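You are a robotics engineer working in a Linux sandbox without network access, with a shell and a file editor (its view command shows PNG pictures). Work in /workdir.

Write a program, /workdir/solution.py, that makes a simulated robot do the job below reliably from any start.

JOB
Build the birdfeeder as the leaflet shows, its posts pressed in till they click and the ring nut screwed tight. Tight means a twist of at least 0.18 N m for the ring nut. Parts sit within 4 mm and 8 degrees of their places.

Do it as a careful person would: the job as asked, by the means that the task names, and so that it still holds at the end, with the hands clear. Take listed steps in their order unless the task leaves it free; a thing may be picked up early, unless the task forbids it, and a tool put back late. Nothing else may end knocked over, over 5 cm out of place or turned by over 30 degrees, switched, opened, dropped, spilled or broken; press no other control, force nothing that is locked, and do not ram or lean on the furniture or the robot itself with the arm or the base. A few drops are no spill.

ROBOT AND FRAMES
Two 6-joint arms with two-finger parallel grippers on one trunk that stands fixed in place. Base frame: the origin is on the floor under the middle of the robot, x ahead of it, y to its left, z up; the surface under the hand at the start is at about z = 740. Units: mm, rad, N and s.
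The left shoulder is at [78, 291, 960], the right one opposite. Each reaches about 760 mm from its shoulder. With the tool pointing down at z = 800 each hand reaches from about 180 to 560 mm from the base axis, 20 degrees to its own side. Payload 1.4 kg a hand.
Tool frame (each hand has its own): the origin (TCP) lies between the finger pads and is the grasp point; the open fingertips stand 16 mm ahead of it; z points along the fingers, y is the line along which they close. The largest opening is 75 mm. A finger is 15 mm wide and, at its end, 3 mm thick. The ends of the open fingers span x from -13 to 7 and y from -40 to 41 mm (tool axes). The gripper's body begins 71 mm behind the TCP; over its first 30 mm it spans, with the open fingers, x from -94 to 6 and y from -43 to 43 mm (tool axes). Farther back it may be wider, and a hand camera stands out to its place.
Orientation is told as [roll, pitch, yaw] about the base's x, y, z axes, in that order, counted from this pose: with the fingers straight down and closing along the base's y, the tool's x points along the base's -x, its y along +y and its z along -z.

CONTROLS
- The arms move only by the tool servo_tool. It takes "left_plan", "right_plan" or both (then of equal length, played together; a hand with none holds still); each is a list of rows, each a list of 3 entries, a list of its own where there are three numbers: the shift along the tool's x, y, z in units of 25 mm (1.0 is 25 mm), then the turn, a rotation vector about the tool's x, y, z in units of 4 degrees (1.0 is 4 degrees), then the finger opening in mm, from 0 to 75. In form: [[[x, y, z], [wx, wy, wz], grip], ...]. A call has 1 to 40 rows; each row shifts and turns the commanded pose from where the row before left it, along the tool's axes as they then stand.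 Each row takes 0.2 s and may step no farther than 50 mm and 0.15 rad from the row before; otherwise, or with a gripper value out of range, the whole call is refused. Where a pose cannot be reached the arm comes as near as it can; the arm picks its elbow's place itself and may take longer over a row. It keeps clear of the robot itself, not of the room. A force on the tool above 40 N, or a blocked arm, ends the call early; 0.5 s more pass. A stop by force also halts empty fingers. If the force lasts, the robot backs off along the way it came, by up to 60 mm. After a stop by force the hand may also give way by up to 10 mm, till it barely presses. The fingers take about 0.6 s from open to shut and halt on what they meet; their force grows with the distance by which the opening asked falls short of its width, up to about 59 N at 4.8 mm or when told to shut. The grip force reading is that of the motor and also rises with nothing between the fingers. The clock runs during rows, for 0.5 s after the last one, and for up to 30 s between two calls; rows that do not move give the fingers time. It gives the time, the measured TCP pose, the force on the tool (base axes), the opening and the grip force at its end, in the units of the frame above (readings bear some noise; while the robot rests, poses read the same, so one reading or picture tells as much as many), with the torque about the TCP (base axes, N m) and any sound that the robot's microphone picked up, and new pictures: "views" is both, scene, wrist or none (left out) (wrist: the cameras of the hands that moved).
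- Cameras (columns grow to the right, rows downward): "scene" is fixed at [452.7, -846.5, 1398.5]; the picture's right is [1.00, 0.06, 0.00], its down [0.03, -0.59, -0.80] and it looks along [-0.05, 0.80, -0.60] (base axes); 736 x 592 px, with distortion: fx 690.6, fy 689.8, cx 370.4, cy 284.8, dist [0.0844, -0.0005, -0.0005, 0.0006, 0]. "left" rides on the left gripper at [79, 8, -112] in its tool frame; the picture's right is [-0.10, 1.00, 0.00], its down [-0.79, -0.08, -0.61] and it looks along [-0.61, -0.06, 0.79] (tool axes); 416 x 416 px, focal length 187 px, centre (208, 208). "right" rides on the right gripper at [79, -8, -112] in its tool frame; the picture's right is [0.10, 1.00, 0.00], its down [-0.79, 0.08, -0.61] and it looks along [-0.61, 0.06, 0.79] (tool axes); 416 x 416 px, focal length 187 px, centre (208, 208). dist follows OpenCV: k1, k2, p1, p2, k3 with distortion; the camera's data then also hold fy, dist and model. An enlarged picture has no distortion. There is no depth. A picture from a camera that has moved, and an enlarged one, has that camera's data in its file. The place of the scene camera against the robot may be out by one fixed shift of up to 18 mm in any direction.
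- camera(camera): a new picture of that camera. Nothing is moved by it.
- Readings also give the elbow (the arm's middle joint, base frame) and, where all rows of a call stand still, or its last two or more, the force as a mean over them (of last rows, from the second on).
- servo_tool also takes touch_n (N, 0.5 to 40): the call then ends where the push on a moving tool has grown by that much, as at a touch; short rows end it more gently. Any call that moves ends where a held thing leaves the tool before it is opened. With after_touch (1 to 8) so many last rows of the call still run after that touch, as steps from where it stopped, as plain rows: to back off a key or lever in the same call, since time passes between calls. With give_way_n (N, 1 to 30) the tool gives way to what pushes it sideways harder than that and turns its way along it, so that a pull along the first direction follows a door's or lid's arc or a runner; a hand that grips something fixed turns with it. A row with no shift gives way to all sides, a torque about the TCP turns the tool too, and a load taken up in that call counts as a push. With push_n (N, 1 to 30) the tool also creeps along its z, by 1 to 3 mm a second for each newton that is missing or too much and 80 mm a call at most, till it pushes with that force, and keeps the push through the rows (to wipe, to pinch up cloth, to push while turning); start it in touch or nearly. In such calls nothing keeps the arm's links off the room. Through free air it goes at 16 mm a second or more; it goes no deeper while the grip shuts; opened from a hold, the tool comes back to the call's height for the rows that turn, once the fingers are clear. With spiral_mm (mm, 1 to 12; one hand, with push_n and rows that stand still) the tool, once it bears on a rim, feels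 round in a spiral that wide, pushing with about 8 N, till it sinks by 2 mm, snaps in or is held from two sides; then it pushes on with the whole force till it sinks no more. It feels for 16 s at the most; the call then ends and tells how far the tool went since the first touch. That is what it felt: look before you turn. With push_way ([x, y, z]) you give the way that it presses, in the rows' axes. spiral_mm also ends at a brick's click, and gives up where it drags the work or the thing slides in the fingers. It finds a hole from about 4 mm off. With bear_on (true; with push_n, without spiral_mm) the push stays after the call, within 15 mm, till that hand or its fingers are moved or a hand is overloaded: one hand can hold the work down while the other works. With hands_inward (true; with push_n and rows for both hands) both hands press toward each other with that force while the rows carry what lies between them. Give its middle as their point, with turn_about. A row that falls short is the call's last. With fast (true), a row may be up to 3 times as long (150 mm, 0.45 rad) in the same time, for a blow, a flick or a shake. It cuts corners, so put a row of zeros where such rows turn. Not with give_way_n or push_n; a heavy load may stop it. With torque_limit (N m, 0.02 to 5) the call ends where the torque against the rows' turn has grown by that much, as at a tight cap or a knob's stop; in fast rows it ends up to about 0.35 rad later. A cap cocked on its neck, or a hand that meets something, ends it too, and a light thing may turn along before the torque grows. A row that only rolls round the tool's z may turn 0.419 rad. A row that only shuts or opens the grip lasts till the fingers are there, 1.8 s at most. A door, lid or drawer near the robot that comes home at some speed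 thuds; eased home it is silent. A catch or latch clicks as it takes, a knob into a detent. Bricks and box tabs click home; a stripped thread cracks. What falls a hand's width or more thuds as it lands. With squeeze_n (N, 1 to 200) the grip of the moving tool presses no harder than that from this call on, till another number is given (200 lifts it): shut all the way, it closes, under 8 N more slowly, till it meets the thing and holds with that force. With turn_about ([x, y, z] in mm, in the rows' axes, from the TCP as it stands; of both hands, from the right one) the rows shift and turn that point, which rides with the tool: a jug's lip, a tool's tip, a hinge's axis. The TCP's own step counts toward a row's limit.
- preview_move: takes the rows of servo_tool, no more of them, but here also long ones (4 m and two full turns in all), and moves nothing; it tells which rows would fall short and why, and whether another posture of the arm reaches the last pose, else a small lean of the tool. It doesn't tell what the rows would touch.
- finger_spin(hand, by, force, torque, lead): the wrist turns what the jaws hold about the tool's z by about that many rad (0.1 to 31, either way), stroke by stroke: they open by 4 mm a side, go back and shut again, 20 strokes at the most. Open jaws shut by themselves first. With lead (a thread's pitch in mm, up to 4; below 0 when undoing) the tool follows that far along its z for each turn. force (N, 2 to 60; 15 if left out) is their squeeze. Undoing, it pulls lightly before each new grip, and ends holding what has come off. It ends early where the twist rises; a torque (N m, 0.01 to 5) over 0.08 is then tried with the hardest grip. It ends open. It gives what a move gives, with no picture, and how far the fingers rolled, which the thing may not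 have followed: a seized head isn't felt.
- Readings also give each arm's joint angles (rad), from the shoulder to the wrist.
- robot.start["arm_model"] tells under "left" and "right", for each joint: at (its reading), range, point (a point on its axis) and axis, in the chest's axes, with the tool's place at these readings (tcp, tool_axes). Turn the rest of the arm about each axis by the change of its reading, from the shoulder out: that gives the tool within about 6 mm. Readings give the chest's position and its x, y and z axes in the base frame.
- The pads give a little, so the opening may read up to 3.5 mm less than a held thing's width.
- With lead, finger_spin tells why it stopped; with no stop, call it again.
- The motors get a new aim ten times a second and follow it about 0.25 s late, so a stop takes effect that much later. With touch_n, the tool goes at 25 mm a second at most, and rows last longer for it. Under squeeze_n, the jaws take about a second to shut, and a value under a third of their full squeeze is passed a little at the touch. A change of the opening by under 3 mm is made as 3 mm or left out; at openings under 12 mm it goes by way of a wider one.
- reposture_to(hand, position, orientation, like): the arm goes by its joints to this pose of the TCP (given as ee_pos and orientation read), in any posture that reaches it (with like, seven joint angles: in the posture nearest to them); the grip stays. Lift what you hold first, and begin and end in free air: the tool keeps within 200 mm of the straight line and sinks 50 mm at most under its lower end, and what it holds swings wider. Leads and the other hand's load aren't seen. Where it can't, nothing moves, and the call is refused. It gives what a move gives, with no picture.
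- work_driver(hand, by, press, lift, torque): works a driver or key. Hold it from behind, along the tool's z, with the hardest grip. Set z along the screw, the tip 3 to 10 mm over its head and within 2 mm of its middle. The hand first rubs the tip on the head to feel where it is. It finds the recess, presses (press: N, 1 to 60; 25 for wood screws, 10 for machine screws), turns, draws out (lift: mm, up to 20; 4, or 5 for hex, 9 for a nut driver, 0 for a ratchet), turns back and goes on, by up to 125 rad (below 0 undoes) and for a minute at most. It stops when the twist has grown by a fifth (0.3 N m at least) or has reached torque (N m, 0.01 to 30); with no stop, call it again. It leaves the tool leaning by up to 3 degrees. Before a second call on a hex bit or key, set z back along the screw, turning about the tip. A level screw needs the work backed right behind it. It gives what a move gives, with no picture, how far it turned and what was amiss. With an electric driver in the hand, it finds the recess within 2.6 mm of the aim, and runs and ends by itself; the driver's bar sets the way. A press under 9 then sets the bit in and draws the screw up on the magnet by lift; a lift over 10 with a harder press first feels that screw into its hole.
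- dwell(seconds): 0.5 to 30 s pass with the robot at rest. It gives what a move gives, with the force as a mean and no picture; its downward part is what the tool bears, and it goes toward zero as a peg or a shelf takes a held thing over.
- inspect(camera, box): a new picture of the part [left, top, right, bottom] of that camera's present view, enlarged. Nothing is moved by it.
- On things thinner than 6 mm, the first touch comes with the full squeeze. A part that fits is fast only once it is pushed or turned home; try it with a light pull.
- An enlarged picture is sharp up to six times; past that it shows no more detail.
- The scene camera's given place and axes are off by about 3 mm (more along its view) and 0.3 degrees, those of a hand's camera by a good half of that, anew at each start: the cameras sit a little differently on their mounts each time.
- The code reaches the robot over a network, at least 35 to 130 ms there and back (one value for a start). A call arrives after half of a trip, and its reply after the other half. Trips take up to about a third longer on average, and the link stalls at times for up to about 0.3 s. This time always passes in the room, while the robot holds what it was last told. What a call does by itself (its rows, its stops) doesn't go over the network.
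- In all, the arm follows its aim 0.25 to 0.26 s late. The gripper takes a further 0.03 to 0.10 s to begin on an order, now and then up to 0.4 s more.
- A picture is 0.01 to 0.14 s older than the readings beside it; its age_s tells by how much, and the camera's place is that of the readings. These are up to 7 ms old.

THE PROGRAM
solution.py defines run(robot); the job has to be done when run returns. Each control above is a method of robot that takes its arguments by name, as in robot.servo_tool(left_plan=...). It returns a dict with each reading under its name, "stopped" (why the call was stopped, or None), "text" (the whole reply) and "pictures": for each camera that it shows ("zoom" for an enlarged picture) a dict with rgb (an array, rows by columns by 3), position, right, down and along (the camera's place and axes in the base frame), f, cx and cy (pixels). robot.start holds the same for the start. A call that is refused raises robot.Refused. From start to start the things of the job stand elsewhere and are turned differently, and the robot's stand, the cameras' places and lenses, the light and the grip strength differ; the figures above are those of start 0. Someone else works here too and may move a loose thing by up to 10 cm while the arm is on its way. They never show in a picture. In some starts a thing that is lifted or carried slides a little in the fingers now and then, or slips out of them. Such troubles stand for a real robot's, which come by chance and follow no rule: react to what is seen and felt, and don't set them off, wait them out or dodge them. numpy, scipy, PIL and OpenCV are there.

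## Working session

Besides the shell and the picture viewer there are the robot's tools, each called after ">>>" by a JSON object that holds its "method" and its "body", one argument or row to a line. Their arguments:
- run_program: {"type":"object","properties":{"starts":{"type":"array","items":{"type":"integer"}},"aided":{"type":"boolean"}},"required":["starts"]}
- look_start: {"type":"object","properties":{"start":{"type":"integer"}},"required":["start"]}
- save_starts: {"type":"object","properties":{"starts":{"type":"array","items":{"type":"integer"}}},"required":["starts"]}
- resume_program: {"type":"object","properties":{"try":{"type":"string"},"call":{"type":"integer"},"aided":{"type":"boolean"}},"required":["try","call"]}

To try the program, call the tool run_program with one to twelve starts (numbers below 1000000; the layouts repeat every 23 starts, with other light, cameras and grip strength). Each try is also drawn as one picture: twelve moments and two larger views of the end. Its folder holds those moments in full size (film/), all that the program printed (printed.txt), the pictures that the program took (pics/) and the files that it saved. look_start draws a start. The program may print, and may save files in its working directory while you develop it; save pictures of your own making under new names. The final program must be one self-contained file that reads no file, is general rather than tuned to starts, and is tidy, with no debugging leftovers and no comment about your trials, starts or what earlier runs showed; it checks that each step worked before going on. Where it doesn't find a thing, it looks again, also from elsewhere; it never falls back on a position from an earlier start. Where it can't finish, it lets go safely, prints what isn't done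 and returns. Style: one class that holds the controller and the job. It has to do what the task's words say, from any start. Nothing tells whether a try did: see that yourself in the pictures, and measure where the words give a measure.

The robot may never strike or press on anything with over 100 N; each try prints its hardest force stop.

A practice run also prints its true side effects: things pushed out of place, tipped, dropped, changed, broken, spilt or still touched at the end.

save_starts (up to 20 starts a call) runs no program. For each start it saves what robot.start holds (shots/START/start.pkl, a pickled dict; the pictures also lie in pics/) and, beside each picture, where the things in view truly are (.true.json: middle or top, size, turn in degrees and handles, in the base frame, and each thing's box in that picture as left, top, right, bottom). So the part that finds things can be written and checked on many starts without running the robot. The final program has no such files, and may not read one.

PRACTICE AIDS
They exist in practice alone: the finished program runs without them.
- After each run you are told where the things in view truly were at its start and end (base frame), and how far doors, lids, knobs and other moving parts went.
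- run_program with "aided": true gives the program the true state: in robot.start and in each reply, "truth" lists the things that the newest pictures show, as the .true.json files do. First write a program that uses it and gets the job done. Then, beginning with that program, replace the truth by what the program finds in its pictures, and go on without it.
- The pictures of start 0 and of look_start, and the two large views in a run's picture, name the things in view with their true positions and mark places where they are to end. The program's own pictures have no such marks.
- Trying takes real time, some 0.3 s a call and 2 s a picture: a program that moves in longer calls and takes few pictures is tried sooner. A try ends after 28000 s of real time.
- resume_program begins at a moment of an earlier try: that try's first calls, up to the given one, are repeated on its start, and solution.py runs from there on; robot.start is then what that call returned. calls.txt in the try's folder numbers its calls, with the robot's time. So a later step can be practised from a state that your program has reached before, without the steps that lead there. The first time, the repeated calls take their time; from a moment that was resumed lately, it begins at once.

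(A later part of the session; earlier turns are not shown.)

```bash
cd /workdir && wc -l src/*.py dev/tail.py dev/x_job.py && cat src/a_geom.py src/b_models.py
```

```text
   186 src/a_geom.py
   260 src/b_models.py
   326 src/c_vision.py
   210 src/d_plan.py
   377 src/e_class.py
   327 src/f_job.py
    76 src/g_nut.py
    90 src/h_main.py
   111 dev/tail.py
    35 dev/x_job.py
  1998 total
"""Builds the birdfeeder with two soft arms, guided by the cameras on the hands.

Poses are 4 x 4 matrices (or stacks of them) in mm. A part's own frame has its origin in the
middle of its foot and its z pointing up, as the part stands in the finished feeder.
"""
from itertools import product
from types import SimpleNamespace as Record

import cv2
import numpy as np
from numpy import cos, pi, radians, sin
from numpy.linalg import inv, norm
from scipy.ndimage import binary_fill_holes
from scipy.optimize import least_squares
from scipy.sparse.csgraph import dijkstra
from scipy.spatial.distance import cdist
from scipy.spatial.transform import Rotation

TABLE = 740.0


# ---------------------------------------------------------------- poses

def shift(x=0.0, y=0.0, z=0.0):
    x, y, z = np.broadcast_arrays(x, y, z)
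    out = np.tile(np.eye(4), x.shape + (1, 1))
    out[..., :3, 3] = np.stack([x, y, z], -1)
    return out


def about(axis, angle):
    out = np.tile(np.eye(4), np.shape(angle) + (1, 1))
    i, j = (axis + 1) % 3, (axis + 2) % 3
    out[..., i, i] = out[..., j, j] = cos(angle)
    out[..., j, i], out[..., i, j] = sin(angle), -sin(angle)
    return out


def pose(position=(0, 0, 0), rotvec=(0, 0, 0)):
    out = np.eye(4)
    out[:3, :3], out[:3, 3] = cv2.Rodrigues(np.array(rotvec, float))[0], position
    return out


def turn_of(frame):
    return Rotation.from_matrix(frame[..., :3, :3]).as_rotvec()


def carry(frame, points):
    return np.asarray(points, float) @ frame[..., :3, :3].swapaxes(-1, -2) + (
        frame[..., None, :3, 3] if frame.ndim > 2 else frame[:3, 3])


def nudged(frame, step, pivot):
    """The frame shifted by step[:3] and turned about the pivot by step[3:], in the outer axes."""
    return pose(pivot + step[:3], step[3:]) @ shift(*-pivot) @ frame


def gap(start, end):
    """The step that nudges one frame, about its origin, onto the other."""
    return np.r_[end[:3, 3] - start[:3, 3], turn_of(end @ inv(start))]


def yaw_of(frame):
    return np.arctan2(frame[1, 0], frame[0, 0])


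def unit(vectors):
    return vectors / np.maximum(norm(vectors, axis=-1, keepdims=True), 1e-9)


def pointing(yaw, tilt):
    """The tool with its fingers swung up from straight down by tilt, toward the heading yaw."""
    return about(2, yaw) @ about(1, pi - tilt)


def read_pose(reply, hand):
    turn = Rotation.from_euler('xyz', reply[hand + '_orientation'])
    return pose(reply[hand + '_ee_pos'], turn.as_rotvec()) @ about(1, pi)


def camera_pose(picture):
    axes = Rotation.from_matrix(np.array([picture[key] for key in ('right', 'down', 'along')]).T)
    return pose(picture['position'], axes.as_rotvec())


# ---------------------------------------------------------------- arms

LOW = np.array([-2.583, -1.536, 0.4, -1.536, 0.035, -2.059])
HIGH = np.array([3.019, 2.059, 3.054, 1.536, 3.107, 2.059])
WRIST = np.array([-44, 0, -166.3])
UPPER_ARM, FOREARM, FOREARM_ANGLE = 264, np.hypot(245, 60), np.arctan2(60, 245)
LEVERS = np.array([650, 650, 480, 280, 210, 150])
SOFTNESS = np.array([3.5, 2.7, 2.7, 50, 45, 45]) * 1e-6


def arm_model(side, values=np.zeros(14)):
    """An arm's errors: how far its root is shifted and leans, its joints' offsets, and their sag."""
    root = shift(60, 300 * side, 960) @ pose(values[:3], (*radians(values[3:5]), 0))
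    return Record(side=side, root=root, offsets=radians(values[5:11]), sag=radians(values[11:14]))


def bending(model, joints):
    """How far the joints truly stand from their readings."""
    upper, fore, hand = np.moveaxis(np.cumsum(joints[..., 1:4], -1), -1, 0)
    at_wrist = 1.7 * sin(hand) - 0.4 * cos(hand)
    at_elbow = at_wrist + 4.4 * sin(fore) - 1.1 * cos(fore)
    out = np.zeros_like(joints) + model.offsets
    out[..., 1:4] += model.sag * np.stack([at_elbow + 7.9 * sin(upper), at_elbow, at_wrist], -1)
    return out


def links(model, joints):
    """Frames of the upper arm, forearm, wrist and tool for these joint readings."""
    side, q = model.side, np.moveaxis(joints + bending(model, joints), -1, 0)
    upper = model.root @ about(2, -side * q[0]) @ shift(20) @ about(1, q[1])
    fore = upper @ shift(z=UPPER_ARM) @ about(1, q[2] - pi / 2)
    wrist = fore @ shift(245, 0, 60) @ about(1, q[3] - pi / 2)
    tool = (wrist @ shift(z=-74) @ about(0, side * (q[4] - pi / 2)) @ about(2, side * q[5])
            @ about(1, pi) @ shift(*-WRIST))
    return upper, fore, wrist, tool


def joints_for(model, tool):
    """Joint readings for tool poses; the elbow comes out straight where they are too far off."""
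    side, tool = model.side, inv(model.root) @ tool
    x, y, z = np.moveaxis((tool @ shift(*WRIST))[..., :3, 3], -1, 0)
    heading = np.arctan2(y, x)
    m = about(2, -heading) @ tool @ about(1, pi)
    pitch = np.arctan2(m[..., 0, 2], m[..., 2, 2])
    out, up = np.hypot(x, y) - 20 + 74 * sin(pitch), z + 74 * cos(pitch)
    bend = np.arccos(np.clip((out ** 2 + up ** 2 - UPPER_ARM ** 2 - FOREARM ** 2)
                             / (2 * UPPER_ARM * FOREARM), -1, 1))
    shoulder = np.arctan2(out, up) - np.arctan2(FOREARM * sin(bend), UPPER_ARM + FOREARM * cos(bend))
    elbow = bend + FOREARM_ANGLE
    true = np.stack([-side * heading, shoulder, elbow, pitch + pi - shoulder - elbow,
                     pi / 2 - side * np.arcsin(np.clip(m[..., 1, 2], -1, 1)),
                     side * np.arctan2(m[..., 1, 0], m[..., 1, 1])], -1)
    return true - bending(model, true - bending(model, true))


def winding(model, joints, point, force):
    """How far past these readings the soft joints must be aimed to exert the force at a point."""
    local = carry(inv(links(model, joints)[3]), [point])
    levers = (carry(links(model, joints + 1e-4 * np.eye(6))[3], local)[:, 0] - point) / 1e-4
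    return SOFTNESS * (levers @ force)


def leeway(joints):
    return np.minimum(joints - LOW, HIGH - joints).min(-1)


def balls_along(start, end, radius, pitch):
    """Rows of x, y, z and radius."""
    count = int(np.ceil(norm(np.subtract(end, start)) / pitch)) + 1
    return np.c_[np.linspace(start, end, count), np.full(count, radius)]


FINGER = np.vstack([
    balls_along((back + r, r, z), (7 - r, r, z), r, max(5, 1.5 * r))
    for z, back, r in ((14.5, -7, 1.5), (10, -11, 2), (4, -16, 2.7), (-3, -22, 3.4), (-11, -29, 4.3),
                       (-20, -37, 6), (-31, -48, 8.5), (-44, -66, 11), (-55, -94, 12))])
PALM = np.vstack([balls_along((-85, y, -74), (-5, y, -74), 14, 16) for y in (-34, -17, 0, 17, 34)]
                 + [balls_along((-44, 0, -105), (-44, 0, -165), 33, 20),
                    balls_along((-80, 0, -100), (-80, 0, -100), 20, 20),
                    balls_along((-10, 0, -122), (70, 0, -122), 11, 10)])
ARM = (balls_along((0, 0, 170), (0, 0, 264), 55, 50),
       np.vstack([balls_along((0, 0, 0), (60, 0, 60), 58, 45), balls_along((100, 0, 60), (245, 0, 60), 46, 36)]),
       np.vstack([balls_along((45, 0, -74), (75, 0, -74), 48, 30), balls_along((0, 0, 0), (30, 0, -35), 44, 30)]))


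def hand_balls(side, opening):
    finger = FINGER + (0, opening / 2, 0, 0)
    return np.vstack([finger, finger * (1, -1, 1, 1), PALM, [(86, 8 * side, -121, 21)]])


def placed_balls(frames, balls):
    radii = np.broadcast_to(balls[:, 3:], frames.shape[:-2] + (len(balls), 1))
    return np.concatenate([carry(frames, balls[:, :3]), radii], -1)


def arm_balls(model, joints, tool_balls):
    return np.concatenate([placed_balls(frames, balls) for frames, balls
                           in zip(links(model, joints), ARM + (tool_balls,))], -2)


# ---------------------------------------------------------------- shapes

SIGNS = (-1, 1)
CORNERS = list(product(SIGNS, SIGNS))


def line(start, end, count, radius=0.0, core=0.0):
    """Samples of a sharp edge or, given a radius, of a bar that is rounded about a square core."""
    start, end = np.array(start, float), np.array(end, float)
    return [('edges', (*point, *unit(end - start), radius, core))
            for point in np.linspace(start, end, count + 2)[1:-1]]


def circle(x, y, z, r, count):
    return [('edges', (x + r * cos(a), y + r * sin(a), z, -sin(a), cos(a), 0, 0, 0))
            for a in np.arange(count) * 2 * pi / count]


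def square(x, y, z, half, count):
    return sum((line((x - half, y + k * half, z), (x + half, y + k * half, z), count)
                + line((x + k * half, y - half, z), (x + k * half, y + half, z), count)
                for k in SIGNS), [])


def risers(x, y, foot, top, half_x, half_y, count):
    return sum((line((x + i * half_x, y + j * half_y, foot), (x + i * half_x, y + j * half_y, top), count)
                for i, j in CORNERS), [])


def block(x, y, foot, top, half_x, half_y):
    return [('blocks', (x, y, (foot + top) / 2, half_x, half_y, (top - foot) / 2))]


def lathe(x, y, foot, top, foot_r, top_r, count=0):
    """A solid of revolution, with so many samples on each side of its outline."""
    slope = (top_r - foot_r) / (top - foot)
    return [('lathes', (x, y, foot, top, foot_r, slope))] + [
        ('flanks', (x, y, z, foot_r + slope * (z - foot), slope, k))
        for z in np.linspace(foot, top, count + 2)[1:-1] for k in SIGNS]


def shape_of(*pieces):
    """Collects edges for fitting pictures and solids for hiding and for collisions."""
    rows = sum(pieces, [])
    shape = Record(**{name: np.array([row for kind, row in rows if kind == name], float).reshape(-1, width)
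                      for name, width in (('edges', 8), ('flanks', 6), ('blocks', 6), ('lathes', 6))})
    bounds = [(b[:3], b[3:]) for b in shape.blocks]
    for x, y, foot, top, r, slope in shape.lathes:
        r = max(r, r + slope * (top - foot))
        bounds.append((np.array([x, y, (foot + top) / 2]), np.array([r, r, (top - foot) / 2])))
    shape.low = np.min([middle - half for middle, half in bounds], 0)
    shape.high = np.max([middle + half for middle, half in bounds], 0)
    shape.middle = (shape.low + shape.high) / 2
    return shape


def joined(shape, *others):
    """One shape made of this one and of others, given as (shape, pose), that stand square on it."""
    pieces = []
    for part, where in ((shape, np.eye(4)),) + others:
        turn = where[:3, :3]
        pieces += [('edges', (*carry(where, e[:3]), *turn @ e[3:6], *e[6:])) for e in part.edges]
        pieces += [('flanks', (*carry(where, f[:3]), *f[3:])) for f in part.flanks]
        pieces += [('blocks', (*carry(where, b[:3]), *np.abs(turn) @ b[3:])) for b in part.blocks]
        pieces += [('lathes', (*carry(where, c[:3]), c[3] + where[2, 3], *c[4:])) for c in part.lathes]
    return shape_of(pieces)


def hulls(shape):
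    """Corner points of each of the shape's solids."""
    angles = np.arange(12) * pi / 6
    return [b[:3] + b[3:] * list(product(SIGNS, repeat=3)) for b in shape.blocks] + [
        np.vstack([np.c_[x + radius * cos(angles), y + radius * sin(angles), np.full(12, z)]
                   for z, radius in ((foot, r), (top, r + slope * (top - foot)))])
        for x, y, foot, top, r, slope in shape.lathes]


def balls_of(shape):
    """Balls that cover the shape, for when it is carried."""
    pitch = np.clip(np.prod(np.sort(shape.high - shape.low)[1:]) ** 0.5 / 7, 9, 24)
    counts = np.ceil((shape.high - shape.low) / pitch).astype(int)
    cell = (shape.high - shape.low) / counts
    points = shape.low + cell * (np.indices(counts).reshape(3, -1).T + 0.5)
    points = points[distance(shape, points) < 0.45 * pitch]
    return np.c_[points, np.full(len(points), 0.6 * cell.max())]


def distance(shape, points):
    """Signed distance from points in the shape's frame to its solids."""
    def outside(parts):
        return norm(np.maximum(parts, 0), axis=-1) + np.minimum(parts.max(-1), 0)

    p = points[:, None]
    x, y, foot, top, r, slope = shape.lathes.T
    wall = (np.hypot(p[..., 0] - x, p[..., 1] - y) - r
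            - slope * (np.clip(p[..., 2], foot, top) - foot)) / np.hypot(1, slope)
    ends = np.maximum(foot - p[..., 2], p[..., 2] - top)
    return np.c_[outside(np.abs(p - shape.blocks[:, :3]) - shape.blocks[:, 3:]),
                 outside(np.stack([wall, ends], -1))].min(1)


FLOOR, RIM, SOCKET_TOP, RING_TOP, ROD_TOP = 8.5, 24.0, 21.9, 16.1, 222.0
POST_SHOULDER, POST_TOP, PANE_TOP, EYE = 125.7, 136.0, 108.0, 28.35


def base_shape():
    pieces = [square(0, 0, RIM, 115, 36), square(0, 0, RIM, 99, 30), square(0, 0, 0.8, 115, 12),
              risers(0, 0, 0, RIM, 115, 115, 4), block(0, 0, 0, FLOOR, 115, 115),
              lathe(0, 0, FLOOR, 180, 2.95, 2.95, 28), lathe(0, 0, 180, ROD_TOP - 0.8, 2.95, 2.95, 24),
              circle(0, 0, ROD_TOP, 2.2, 16)]
    for k in SIGNS:
        pieces += [block(107 * k, 0, 0, RIM, 8, 115), block(0, 107 * k, 0, RIM, 115, 8),
                   circle(79 * k, -79, RING_TOP, 21.4, 24), circle(79 * k, -79, RING_TOP, 18.4, 24),
                   circle(79 * k, -79, FLOOR, 21.4, 12), lathe(79 * k, -79, FLOOR, RING_TOP, 21.4, 21.4)]
    for i, j in CORNERS:
        x, y = 45 * i, 45 * j
        pieces += [square(x, y, SOCKET_TOP, 13.4, 7), square(x, y, SOCKET_TOP, 9.4, 5),
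                   square(x, y, FLOOR, 13.4, 4), risers(x, y, FLOOR, SOCKET_TOP, 13.4, 13.4, 3),
                   block(x, y, 0, SOCKET_TOP, 13.4, 13.4),
                   circle(35 * i, 107 * j, RIM, 3.3, 8), circle(107 * j, 35 * i, RIM, 3.3, 8)]
    return shape_of(*pieces)


def post_shape(half=8.85, groove=2.05):
    pieces = [risers(0, 0, 1, POST_SHOULDER, half, half, 16), square(0, 0, 0, half, 10),
              risers(0, 0, 15, POST_SHOULDER, groove, half, 7),
              risers(0, 0, 15, POST_SHOULDER, half, groove, 7), block(0, 0, 0, POST_SHOULDER, half, half),
              square(0, 0, 15, half, 4), lathe(0, 0, POST_SHOULDER, POST_TOP, 5, 5, 3), circle(0, 0, POST_TOP, 4.5, 16)]
    for i, j in CORNERS:
        corner = (i * half, j * half, POST_SHOULDER)
        pieces += [line((i * groove, j * half, POST_SHOULDER), corner, 3),
                   line((i * half, j * groove, POST_SHOULDER), corner, 3)]
    return shape_of(*pieces)


def pane_shape(half=39.2, thick=1.4):
    return shape_of(block(0, 0, 0, PANE_TOP, half, thick), risers(0, 0, 0, PANE_TOP, half, thick, 22),
                    *(line((-half, k * thick, z), (half, k * thick, z), 18)
                      for k in SIGNS for z in (0, PANE_TOP)))


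def perch_shape(half=52, thick=6, edge=4, bar=36.1, leg=3):
    core, end = thick - edge, half - thick
    pieces = [block(0, 0, bar - thick, bar + thick, end, core), block(0, 0, bar - core, bar + core, end, thick),
              block(0, 0, bar - 4.3, bar + 4.3, half - 2, 4.3), line((-end, 0, bar), (end, 0, bar), 30, edge, core)]
    for k in SIGNS:
        pieces += [lathe(35 * k, 0, 0, bar - thick, leg, leg, 9), circle(35 * k, 0, 0, leg, 10),
                   line((k * end, -core, bar), (k * end, core, bar), 3, edge, core),
                   line((k * end, 0, bar - core), (k * end, 0, bar + core), 3, edge, core)]
    return shape_of(*pieces)


def frame_shape(outer=59, inner=30.1, top=12):
    middle, half = (outer + inner) / 2, (outer - inner) / 2
    return shape_of(risers(0, 0, 0, top, outer, outer, 3),
                    *(square(0, 0, z, outer, 24) + square(0, 0, z, inner, 12) for z in (0.3, top)),
                    *(block(k * middle, 0, 0, top, half, outer) + block(0, k * middle, 0, top, outer, half)
                      for k in SIGNS),
                    *(circle(45 * i, 45 * j, top, 5.5, 14) for i, j in CORNERS))


def roof_shape(half=85, brim=6, eaves=11, knob=14.9, neck=46.2, top=66.3):
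    steps = [(z, half + (knob - half) * (z - eaves) / (neck - eaves)) for z in (eaves, 22, 34)]
    return shape_of(square(0, 0, brim, half, 30), square(0, 0, eaves, half, 30),
                    *(block(0, 0, brim, z, a, a) for z, a in steps), lathe(0, 0, eaves, neck, half, knob),
                    block(0, 0, 0, brim, 29, 29), lathe(0, 0, neck, top, knob, knob, 8),
                    circle(0, 0, top, knob, 30), circle(0, 0, top, 3.5, 16), circle(0, 0, neck, knob, 12))


def cup_shape(foot=16.9, rim=19.9, top=25.9):
    return shape_of(circle(0, 0, top, rim, 40), circle(0, 0, top + 1, rim - 1.6, 16), circle(0, 0, 0, foot, 30),
                    lathe(0, 0, 0, top, foot, rim, 10), lathe(0, 0, top, top + 1, rim, rim - 1.6))


def barrel_pieces(radius=8.87, length=14.3):
    return [lathe(0, 0, 0, length, radius, radius, 9), lathe(0, 0, length, length + 3, radius, radius - 3, 1),
            circle(0, 0, 0, radius, 28), circle(0, 0, length, radius, 12), circle(0, 0, 0, 3.9, 10)]


def nut_shape(eye=EYE, ring=11.63, wire=3.2):
    pieces = barrel_pieces()
    for a in np.arange(32) * pi / 16:
        x, z = ring * cos(a), eye + ring * sin(a)
        pieces += [[('edges', (x, 0, z, -sin(a), 0, cos(a), wire, 0))]]
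    for a in np.arange(12) * pi / 6:
        z = eye + ring * sin(a)
        pieces += [block(ring * cos(a), 0, z - 2, z + 2, 2, wire - 0.5)]
    return shape_of(*pieces)


def rack_shape(near=-233, far=26, half=135, top=18):
    corners = [(near, -half), (far, -half), (far, half), (near, half)]
    return shape_of(block((near + far) / 2, 0, 0, top, (far - near) / 2, half),
                    *(circle(x, y, top, 3.3, 6) for x in (-211, -161) for y in (-105, -35, 35, 105)),
                    *(line((*corners[k - 1], z), (*corners[k], z), 30) for k in range(4) for z in (0.5, top)))


def fingers_shape(opening):
    pieces = [block(-44, 0, -86, -62, 50, 46)]
    for k in SIGNS:
        tip, heel, root, crest, knee, top = ((x, k * (opening / 2 + y), z) for x, y, z in (
            (5.7, 0.2, 14.6), (-7.3, 0.2, 14.6), (-44.4, 2, -28.1),
            (5.7, 2.9, 13.6), (5.6, 7.6, -12.1), (5.6, 23.7, -50.1)))
        pieces += [line(tip, heel, 6), line(heel, root, 20), line(crest, knee, 14), line(knee, top, 20),
                   line(tip, (*crest[:2], tip[2]), 3)]
    return shape_of(*pieces)


SHAPES = {
    'base': base_shape(), 'rack': rack_shape(), 'post': post_shape(), 'pane': pane_shape(),
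    'perch': perch_shape(), 'frame': frame_shape(), 'roof': roof_shape(), 'nut': nut_shape(), 'cup': cup_shape(),
    'cone': shape_of(circle(0, 0, 0, 30, 40), circle(0, 0, 2.85, 30, 40), circle(0, 0, 42, 9, 24),
                     circle(0, 0, 42, 3.66, 16), lathe(0, 0, 0, 2.85, 30, 30),
                     lathe(0, 0, 2.85, 26, 30, 9, 10), lathe(0, 0, 26, 42, 9, 9, 8)),
    'washer': shape_of(circle(0, 0, 5, 13, 40), circle(0, 0, 0, 13, 40), circle(0, 0, 5, 3.54, 20),
                       lathe(0, 0, 0, 5, 13, 13, 2)),
}
BARREL = shape_of(*barrel_pieces())
CHEST = shape_of(block(0, 0, 770, 872, 168, 470), block(-60, 0, 870, 1900, 110, 90), block(0, 0, 1400, 1900, 200, 200),
                 *(lathe(60, 300 * k, 850, 1000, 75, 75) for k in SIGNS))
LEAFLET = shape_of(block(800, 0, TABLE, 880, 190, 350), block(830, 0, TABLE, 1020, 150, 350))
UNSEEN = {'base': shape_of(block(560, 0, TABLE, TABLE + ROD_TOP, 280, 280)),
          'rack': shape_of(block(550, 0, TABLE, TABLE + POST_TOP, 300, 700))}
RACK_PLACES = {'post': [shift(0, y, 4) for y in (105, 35, -35, -105)],
               'pane': [shift(x, y, 4) @ about(2, pi / 2) for x in (-109, -57) for y in (62, -62)]}
FULL_RACK = joined(SHAPES['rack'], *((SHAPES[kind], place) for kind in RACK_PLACES for place in RACK_PLACES[kind]))

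COUNTS = {'base': 1, 'rack': 1, 'roof': 1, 'frame': 1, 'cone': 1, 'cup': 2, 'perch': 4, 'washer': 1, 'nut': 1}


def yaws(span, pitch):
    return about(2, radians(np.arange(0, span, pitch)))


def attitudes(kind):
    """The ways in which a loose thing may rest on the table, each with the turns that differ."""
    if kind == 'nut':
        rests = [shift(z=z) @ about(0, lean) @ about(2, roll) @ shift(z=-18) for z, lean, roll
                 in ((8.7, pi / 2, -0.5), (8.7, pi / 2, 0), (8.7, pi / 2, 0.5), (12.4, 1.36, pi / 2))]
        return [yaws(360, 15) @ rest for rest in rests] + [yaws(180, 30)]
    if kind == 'perch':
        return [yaws(180, 10)] + [yaws(180, 10) @ shift(z=6) @ about(0, 1.49 * k) @ shift(z=-36) for k in SIGNS]
    if kind == 'rack':
        return [about(2, radians(np.arange(-30, 31, 6)))]
    return [yaws(90, 9) if kind in ('base', 'roof', 'frame') else yaws(1, 1)]


def rested(kind, where):
    """The pose raised or lowered till the thing rests on the table; the nut also tips till it lies lowest."""
    axis, pivot = unit(np.cross(where[:3, 2], (0, 0, 1))), carry(where, (0, 0, 16))
    poses = np.array([nudged(where, np.r_[0, 0, 0, axis * radians(angle)], pivot)
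                      for angle in (range(-25, 26) if kind == 'nut' else [0])])
    lowest = carry(poses, np.vstack(hulls(SHAPES[kind])))[..., 2].min(1)
    return shift(z=TABLE - lowest.max()) @ poses[lowest.argmax()]


def within_reach(point):
    return 150 < point[0] < 800 and abs(point[1]) < 650
```

```bash
cd /workdir && cat src/c_vision.py
```

```text
# ---------------------------------------------------------------- pictures

PICTURE = 416
INDEPENDENT_SAMPLES = 20
CLOSE, NEAR, FAR = (2.5, 2, 1.5), (6, 4, 3, 2, 2, 1.5), (12, 8, 6, 4, 3, 2, 2, 1.5)


def gradients(image):
    smooth = cv2.GaussianBlur(image.astype(np.float32), (0, 0), 0.8)
    return dict(dx=cv2.Scharr(smooth, -1, 1, 0) / 32, dy=cv2.Scharr(smooth, -1, 0, 1) / 32)


def view_of(picture, camera, balls):
    """A picture with its gradients, the camera's pose, and the hand's balls that may hide things."""
    return Record(rgb=picture['rgb'], f=picture['f'], centre=np.array([picture['cx'], picture['cy']]) - 0.5,
                  camera=camera, balls=balls[(balls[:, :3] - camera[:3, 3]) @ camera[:3, 2] > balls[:, 3] + 15],
                  **gradients(picture['rgb']))


def shadowless(view):
    """The view with gradients of hue alone."""
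    return Record(**{**vars(view), **gradients(60 * np.diff(np.log(view.rgb + 12.0)))})


def pixels(view, points):
    local = carry(inv(view.camera), points)
    return local[..., :2] / np.maximum(local[..., 2:], 1e-3) * view.f + view.centre


def at_height(view, spots, height):
    rays = np.c_[(np.atleast_2d(spots) - view.centre) / view.f, np.ones(np.size(spots) // 2)] @ view.camera[:3, :3].T
    return view.camera[:3, 3] + rays * (height - view.camera[2, 3]) / np.minimum(rays[:, 2:], -1e-3)


def outline(shape, eye):
    """Points and directions of the shape's edges and contours, as seen from eye."""
    points, along, radius, core = np.split(shape.edges, (3, 6, 7), axis=1)
    out = unit(np.cross(along, points - eye))
    out = radius * out + core * np.sign(out.round(3))
    bars = radius[:, 0] > 0
    x, y, z, r, slope, side = shape.flanks.T
    ratio = (r + slope * (eye[2] - z)) / np.maximum(np.hypot(eye[0] - x, eye[1] - y), 1e-6)
    angle = np.arctan2(eye[1] - y, eye[0] - x) + side * np.arccos(np.clip(ratio, -1, 1))
    rim = np.c_[x + r * cos(angle), y + r * sin(angle), z]
    up = unit(np.c_[slope * cos(angle), slope * sin(angle), np.ones(len(z))]) * (np.abs(ratio) < 1)[:, None]
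    return np.vstack([points + out, (points - out)[bars], rim]), np.vstack([along, along[bars], up])


def hidden(shape, eye, points, grow=-0.15):
    """Which points the shape's solids hide from eye."""
    rays = points - eye
    rays[np.abs(rays) < 1e-9] = 1e-9
    middle, half = shape.blocks[:, None, :3], shape.blocks[:, None, 3:] + grow
    a, b = (middle - half - eye) / rays, (middle + half - eye) / rays
    enter, leave = np.minimum(a, b).max(2), np.maximum(a, b).min(2)
    out = ((enter < leave) & (enter < 1) & (leave > 0)).any(0)
    for x, y, foot, top, r, slope in shape.lathes:
        a, b = (foot - grow - eye[2]) / rays[:, 2], (top + grow - eye[2]) / rays[:, 2]
        enter, leave = np.maximum(np.minimum(a, b), 0), np.minimum(np.maximum(a, b), 1)
        off, r, growth = eye[:2] - (x, y), r + grow + slope * (eye[2] - foot), slope * rays[:, 2]
        a, b = (rays[:, :2] ** 2).sum(1) - growth ** 2, rays[:, :2] @ off - r * growth
        t = np.array([enter, leave, np.clip(-b / np.where(np.abs(a) < 1e-9, 1e-9, a), enter, leave)])
        out |= (enter < leave) & (((a * t + 2 * b) * t).min(0) + off @ off < r * r)
    return out


def in_sight(view, points, obstacles):
    eye = view.camera[:3, 3]
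    spots = pixels(view, points)
    seen = (spots > 3).all(1) & (spots < np.array(view.rgb.shape[1::-1]) - 4).all(1)
    seen &= (points - eye) @ view.camera[:3, 2] > 20
    rays, centres = unit(points - eye), view.balls[:, :3] - eye
    reach = np.minimum(rays @ centres.T, norm(points - eye, axis=1)[:, None])
    seen &= ((centres ** 2).sum(1) - reach * (2 * rays @ centres.T - reach) > (view.balls[:, 3] + 0.7) ** 2).all(1)
    for shape, where in obstacles:
        back = inv(where)
        seen[seen] = ~hidden(shape, carry(back, eye), carry(back, points[seen]), 0.3)
    return seen


def samples(view, shape, where, obstacles=()):
    """The shape's visible edge points: in its own frame, in the picture, and their normals there."""
    eye = carry(inv(where), view.camera[:3, 3])
    points, along = outline(shape, eye)
    seen = ~hidden(shape, eye, points) & (norm(np.cross(along, unit(points - eye)), axis=1) > 0.2)
    seen[seen] = in_sight(view, carry(where, points[seen]), obstacles)
    points, along = points[seen], along[seen]
    spots = pixels(view, carry(where, points))
    along = unit(pixels(view, carry(where, points + 0.1 * along)) - spots)
    return points, spots, along[:, ::-1] * (-1, 1)


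def edge_strength(view, spots, normals, taps=(0,)):
    """The colour gradient across edges, at several spots for each normal."""
    maps = [(spots + tap * normals[:, None, ::-1] * (1, -1)).astype(np.float32) for tap in taps]
    dx, dy = (sum(cv2.remap(d, m, None, cv2.INTER_LINEAR) for m in maps) for d in (view.dx, view.dy))
    nx, ny = normals.T.astype(np.float32)[:, :, None, None]
    return np.maximum(norm(dx * nx + dy * ny, axis=2) - norm(dx * ny - dy * nx, axis=2), 0) / len(taps)


def nearest_edges(view, spots, normals, reach):
    """How far along its normal each spot has an edge, and a weight for it."""
    steps = np.arange(-reach - 1, reach + 1.01, 0.5)
    g = edge_strength(view, spots[:, None] + steps[:, None] * normals[:, None], normals, (-1.5, 0, 1.5))
    middle = g[:, 2:-2]
    peak = (middle >= g[:, 1:-3]) & (middle > g[:, 3:-1]) & (middle >= g[:, :-4]) & (middle >= g[:, 4:])
    score = peak * middle / (middle + 8) * np.exp(-(steps[2:-2] / reach) ** 2)
    k, rows = score.argmax(1) + 2, np.arange(len(spots))
    a, b, c = g[rows, k - 2], g[rows, k], g[rows, k + 2]
    offset = steps[k] + np.clip(0.5 * (a - c) / np.minimum(a - 2 * b + c, -1e-6), -0.5, 0.5)
    return offset, (score.max(1) > 0) * b * b / (b * b + 16)


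def best_slide(view, spots, normals, reach):
    """The shift in the picture that lays the spots on edges best, and how well."""
    pick = np.linspace(0, len(spots) - 1, min(len(spots), 150)).astype(int)
    steps = np.linspace(-reach, reach, 2 * int(min(reach / 1.5, 20)) + 1)
    grid = np.stack(np.meshgrid(steps, steps), -1).reshape(-1, 2)
    g = edge_strength(view, spots[pick, None] + grid, normals[pick])
    score = (g / (g + 6)).mean(0) * np.exp(-0.15 * (grid ** 2).sum(1) / reach ** 2)
    return grid[score.argmax()], score.max()


def fit(views, shape, start, spread, obstacles=(), search=0, anchor=None, reaches=NEAR, where=None):
    """Fits the shape's pose to the edges in the views.

    spread is how far its anchor point is expected to lie from start: mm along and degrees about
    the outer axes. The result's quality is the share of the edge points in view that were found,
    and its doubt is the covariance of a step about its pivot.
    """
    anchor = shape.middle if anchor is None else anchor
    prior = np.diag(np.r_[spread[:3], radians(spread[3:])] ** -2.0)
    where, first = start if where is None else where, carry(start, anchor)
    for reach in reaches:
        found = []
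        for view in views:
            points, spots, normals = samples(view, shape, where, obstacles)
            if len(points) > 5:
                spots = spots + (best_slide(view, spots, normals, search)[0] if search else 0)
                offset, weight = nearest_edges(view, spots, normals, reach)
                found.append((view, points, spots + offset[:, None] * normals, normals, weight))
        if not found:
            return Record(pose=start, quality=0.0, count=0, seen=0, pivot=first, doubt=inv(prior))
        for scale in (0.6 * reach + search, 0.45 * reach, 0.3 * reach, 0.3 * reach):
            pivot = carry(where, anchor)
            information, good = prior.copy(), []
            pull = -prior @ np.r_[pivot - first, turn_of(where @ inv(start))]
            for view, points, targets, normals, weight in found:
                world = carry(where, points)
                local = carry(inv(view.camera), world)
                flat = local[:, :2] / local[:, 2:]
                miss = ((targets - flat * view.f - view.centre) * normals).sum(1)
                slope = np.c_[normals, -(normals * flat).sum(1)] * view.f / local[:, 2:] @ view.camera[:3, :3].T
                slope = np.c_[slope, np.cross(world - pivot, slope)]
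                trust = weight / (1 + (miss / scale) ** 2) ** 2
                trust *= min(1, INDEPENDENT_SAMPLES / (trust.sum() + 1e-9))
                information += slope.T @ (slope * trust[:, None])
                pull += slope.T @ (trust * miss)
                good += list((np.abs(miss) < 1.2) & (weight > 0.2))
            where = nudged(where, np.linalg.solve(information, pull), pivot)
        search = 0
    return Record(pose=where, quality=np.mean(good), count=sum(good), seen=len(good), pivot=pivot,
                  doubt=inv(information))


def worth(found):
    return found.count * found.quality


def doubt_at(found, point, frame=np.eye(4)):
    """A fit's covariance for a step about a point; frame is that in which the fit was made."""
    turn = frame[:3, :3]
    change = np.block([[turn, np.cross(point - carry(frame, found.pivot), np.eye(3)) @ turn], [np.zeros((3, 3)), turn]])
    return change @ found.doubt @ change.T


def depth_doubt(view, point, spread):
    ray = np.r_[unit(point - view.camera[:3, 3]) * spread, 0, 0, 0]
    return np.outer(ray, ray)


def locate(views, shape, start, spread, obstacles, anchor, slide, enough=0.8, plane=(0, 1)):
    """Fits from beginnings up to slide mm off along two outer axes, till a fit is good enough."""
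    scale = views[0].f / norm(views[0].camera[:3, 3] - carry(start, anchor))
    best = fit(views, shape, start, spread, obstacles, slide * scale, anchor, FAR)
    count = int(np.clip((slide * scale / 9) ** 2, 4, 36))
    for k in range(count):
        if best.quality > enough:
            break
        step = np.r_[0, 0, 0, radians(spread[3:]) * sin(k * np.array([1.7, 2.9, 4.1]))]
        step[list(plane)] = np.array([cos(2.4 * k), sin(2.4 * k)]) * slide * np.sqrt(k / count)
        found = fit(views, shape, start, spread, obstacles, np.clip(slide * scale / count ** 0.5, 6, 24), anchor, FAR,
                    nudged(start, step, carry(start, anchor)))
        best = max(best, found, key=worth)
    return best


CALIBRATION_SPREAD = np.r_[[12] * 3, [0.7] * 2, 0.8, 1, 1, [2.5] * 3, 0.1, 0.15, 0.5, [0.4] * 3, radians([0.2] * 3)]


def level(where):
    return shift(*where[:2, 3], TABLE) @ about(2, yaw_of(where))


def calibration(side, mount, sightings, datum=None):
    """The arm model and camera mount that explain the sightings, and each sighting's miss in mm.

    A sighting holds the joint readings, the pose of a landmark on the table as the camera saw it
    there, the landmark's number, and how many mm it may be out. datum is the first landmark's pose, if known.
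    """
    reads, seen, marks, spreads = (np.array(column) for column in zip(*sightings))
    marks = np.unique(marks, return_inverse=True)[1]
    as_read = links(arm_model(side), reads)[3]
    first = (as_read @ mount @ seen)[np.unique(marks, return_index=True)[1]]

    def unpacked(values):
        return arm_model(side, values), nudged(mount, values[14:20], np.zeros(3))

    def misses(values):
        model, camera = unpacked(values)
        x, y, yaw = values[20:].reshape(-1, 3)[marks].T
        tools, where = links(model, reads)[3], shift(x, y, TABLE) @ about(2, yaw)
        error = where @ inv(tools @ camera @ seen)
        middle = (tools[..., 3] + where[..., 3])[..., None] / 2
        return np.c_[(error @ middle - middle)[:, :3, 0], turn_of(error) * 200], (tools - as_read)[:, :3, 3].mean(0)

    def costs(values):
        miss, drift = misses(values)
        tie = [] if datum is None else gap(datum, shift(*values[20:22]) @ about(2, values[22]))[[0, 1, 5]] * (2, 2, 400)
        return np.r_[(miss / spreads[:, None]).ravel(), drift / 4, tie, values[:20] / CALIBRATION_SPREAD]

    start = np.r_[np.zeros(20), np.ravel([(*where[:2, 3], yaw_of(where)) for where in first])]
    values = least_squares(costs, start, method='lm').x
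    return *unpacked(values), np.abs(misses(values)[0]).max(1)


def tints(view):
    """Per pixel: the logarithms of red over green, green over blue, and green; and whether the table may show."""
    size = len(view.rgb)
    x, y, _ = at_height(view, np.indices((size, size))[::-1].reshape(2, -1).T, TABLE).T.reshape(3, size, size)
    free = np.ones((size, size), np.uint8)
    depth = (view.balls[:, :3] - view.camera[:3, 3]) @ view.camera[:3, 2]
    for spot, radius, far in zip(pixels(view, view.balls[:, :3]), view.balls[:, 3], depth):
        cv2.circle(free, tuple(int(c) for c in spot), int(1.15 * (radius + 3) * view.f / far), 0, -1)
    red, green, blue = np.moveaxis(np.log(cv2.GaussianBlur(view.rgb.astype(np.float32), (0, 0), 0.7) + 6), 2, 0)
    return np.dstack([red - green, green - blue, green]), (free > 0) & (x > 100) & (x < 950) & (np.abs(y) < 750)


def table_tint(view):
    tint, free = tints(view)
    table = tint[free]
    table = table[table[:, 2] >= np.median(table[:, 2])]
    return np.median(table[table[:, 1] <= np.percentile(table[:, 1], 70), :2], axis=0)


def colours(view, table):
    """Masks of the parts' colours, judged against the table's tint, and of where the table may show."""
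    tint, free = tints(view)
    a, b, green = np.moveaxis(tint - (*table, 0), 2, 0)
    width = int(60 * view.f / max(view.camera[2, 3] - TABLE, 100)) | 1
    shade = green - cv2.morphologyEx(green, cv2.MORPH_CLOSE, np.ones((width, width), np.uint8))
    verdant, wood = a < -0.15, (a > 0.18) & (a < 0.55) & (b > 0.05) & (b < 0.55)
    amber = (a > 0.2) & (a < 0.7) & (b > 0.3)
    masks = dict(base=wood | verdant | amber, frame=wood, post=wood, pane=amber, rack=wood | amber, roof=verdant,
                 perch=verdant, cup=binary_fill_holes(a > 0.48),
                 cone=(b > 0.45) & (a > 0) & (a < 0.33) & (b > 2.5 * a),
                 nut=(a > -0.08) & (a < 0.45) & (b > 1.2 * a) & (b - 0.3 * shade > 0.22) & (b > 0.03),
                 washer=(shade < -0.5) & (np.abs(a) < 0.15) & (b < 0.06))
    return {kind: mask & free for kind, mask in masks.items()}, free


def silhouette(view, solids, where, border):
    """The outline of the solids filled in, with a margin round it, and its corner in the picture."""
    polygons = [pixels(view, carry(where, corners)).clip(-400, 800) for corners in solids]
    every = np.vstack(polygons)
    corner = np.floor(every.min(0)).astype(int) - border
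    canvas = np.zeros((np.ceil(every.max(0)).astype(int) + border + 1 - corner)[::-1], np.uint8)
    for polygon in polygons:
        cv2.fillConvexPoly(canvas, cv2.convexHull(np.round((polygon - corner) * 8).astype(np.int32)), 1, 8, 3)
    return canvas, corner


def likeness(view, mask, free, solids, where, reach):
    """Slides the solids' silhouette over the mask. Returns the best score and the pose there."""
    inside, corner = silhouette(view, solids, where, 6)
    around = cv2.dilate(inside, np.ones((11, 11), np.uint8)) - cv2.dilate(inside, np.ones((3, 3), np.uint8))
    size = (inside.shape[1] + 2 * reach, inside.shape[0] + 2 * reach)
    cut = np.array([[1, 0, reach - corner[0]], [0, 1, reach - corner[1]]], float)
    mask, free = (cv2.warpAffine(image, cut, size) for image in (mask, free))
    inside, around = (np.float32(image / max(image.sum(), 1)) for image in (inside, around))
    score = (cv2.matchTemplate(mask, 1.3 * inside - around, cv2.TM_CCORR)
             - 0.3 * cv2.matchTemplate(free, inside, cv2.TM_CCORR))
    _, best, _, spot = cv2.minMaxLoc(score)
    middle = carry(where, np.vstack(solids).mean(0))
    return best, shift(*(at_height(view, pixels(view, middle) + spot - reach, middle[2])[0] - middle)) @ where


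def guesses(view, mask, free, solids, attitudes):
    """For each patch of the mask, the poses on the table that would explain it, the best first."""
    corners = np.vstack(solids)
    size = np.ptp(corners, axis=0).max()
    count, _, stats, centres = cv2.connectedComponentsWithStats(
        cv2.morphologyEx(mask.astype(np.uint8), cv2.MORPH_CLOSE, np.ones((3, 3), np.uint8)))
    out = []
    for (_, _, width, height, area), centre in zip(stats[1:], centres[1:]):
        scale = view.f / ((at_height(view, centre, TABLE)[0] - view.camera[:3, 3]) @ view.camera[:3, 2])
        if area < 12 or not 0.5 < max(width, height) / (size * scale) < 5:
            continue
        shrink = min(1.0, 48 / (size * scale))
        small = Record(camera=view.camera, f=view.f * shrink, centre=(view.centre + 0.5) * shrink - 0.5)
        images = [cv2.resize(np.float32(image), None, fx=shrink, fy=shrink, interpolation=cv2.INTER_AREA)
                  for image in (mask, free)]
        options = []
        for family in attitudes:
            tries = []
            for attitude in family:
                middle = carry(attitude, corners.mean(0)) + (0, 0, TABLE)
                where = shift(*(at_height(view, centre, middle[2])[0] - middle)) @ shift(z=TABLE) @ attitude
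                for reach in (int(max(width, height) * shrink / 2) + 4, 5, 2):
                    score, where = likeness(small, *images, solids, where, reach)
                tries.append(Record(score=score, pose=where))
            options.append(max(tries, key=lambda option: option.score))
        out.append(sorted(options, key=lambda option: -option.score))
    return sorted(out, key=lambda options: -options[0].score)
```

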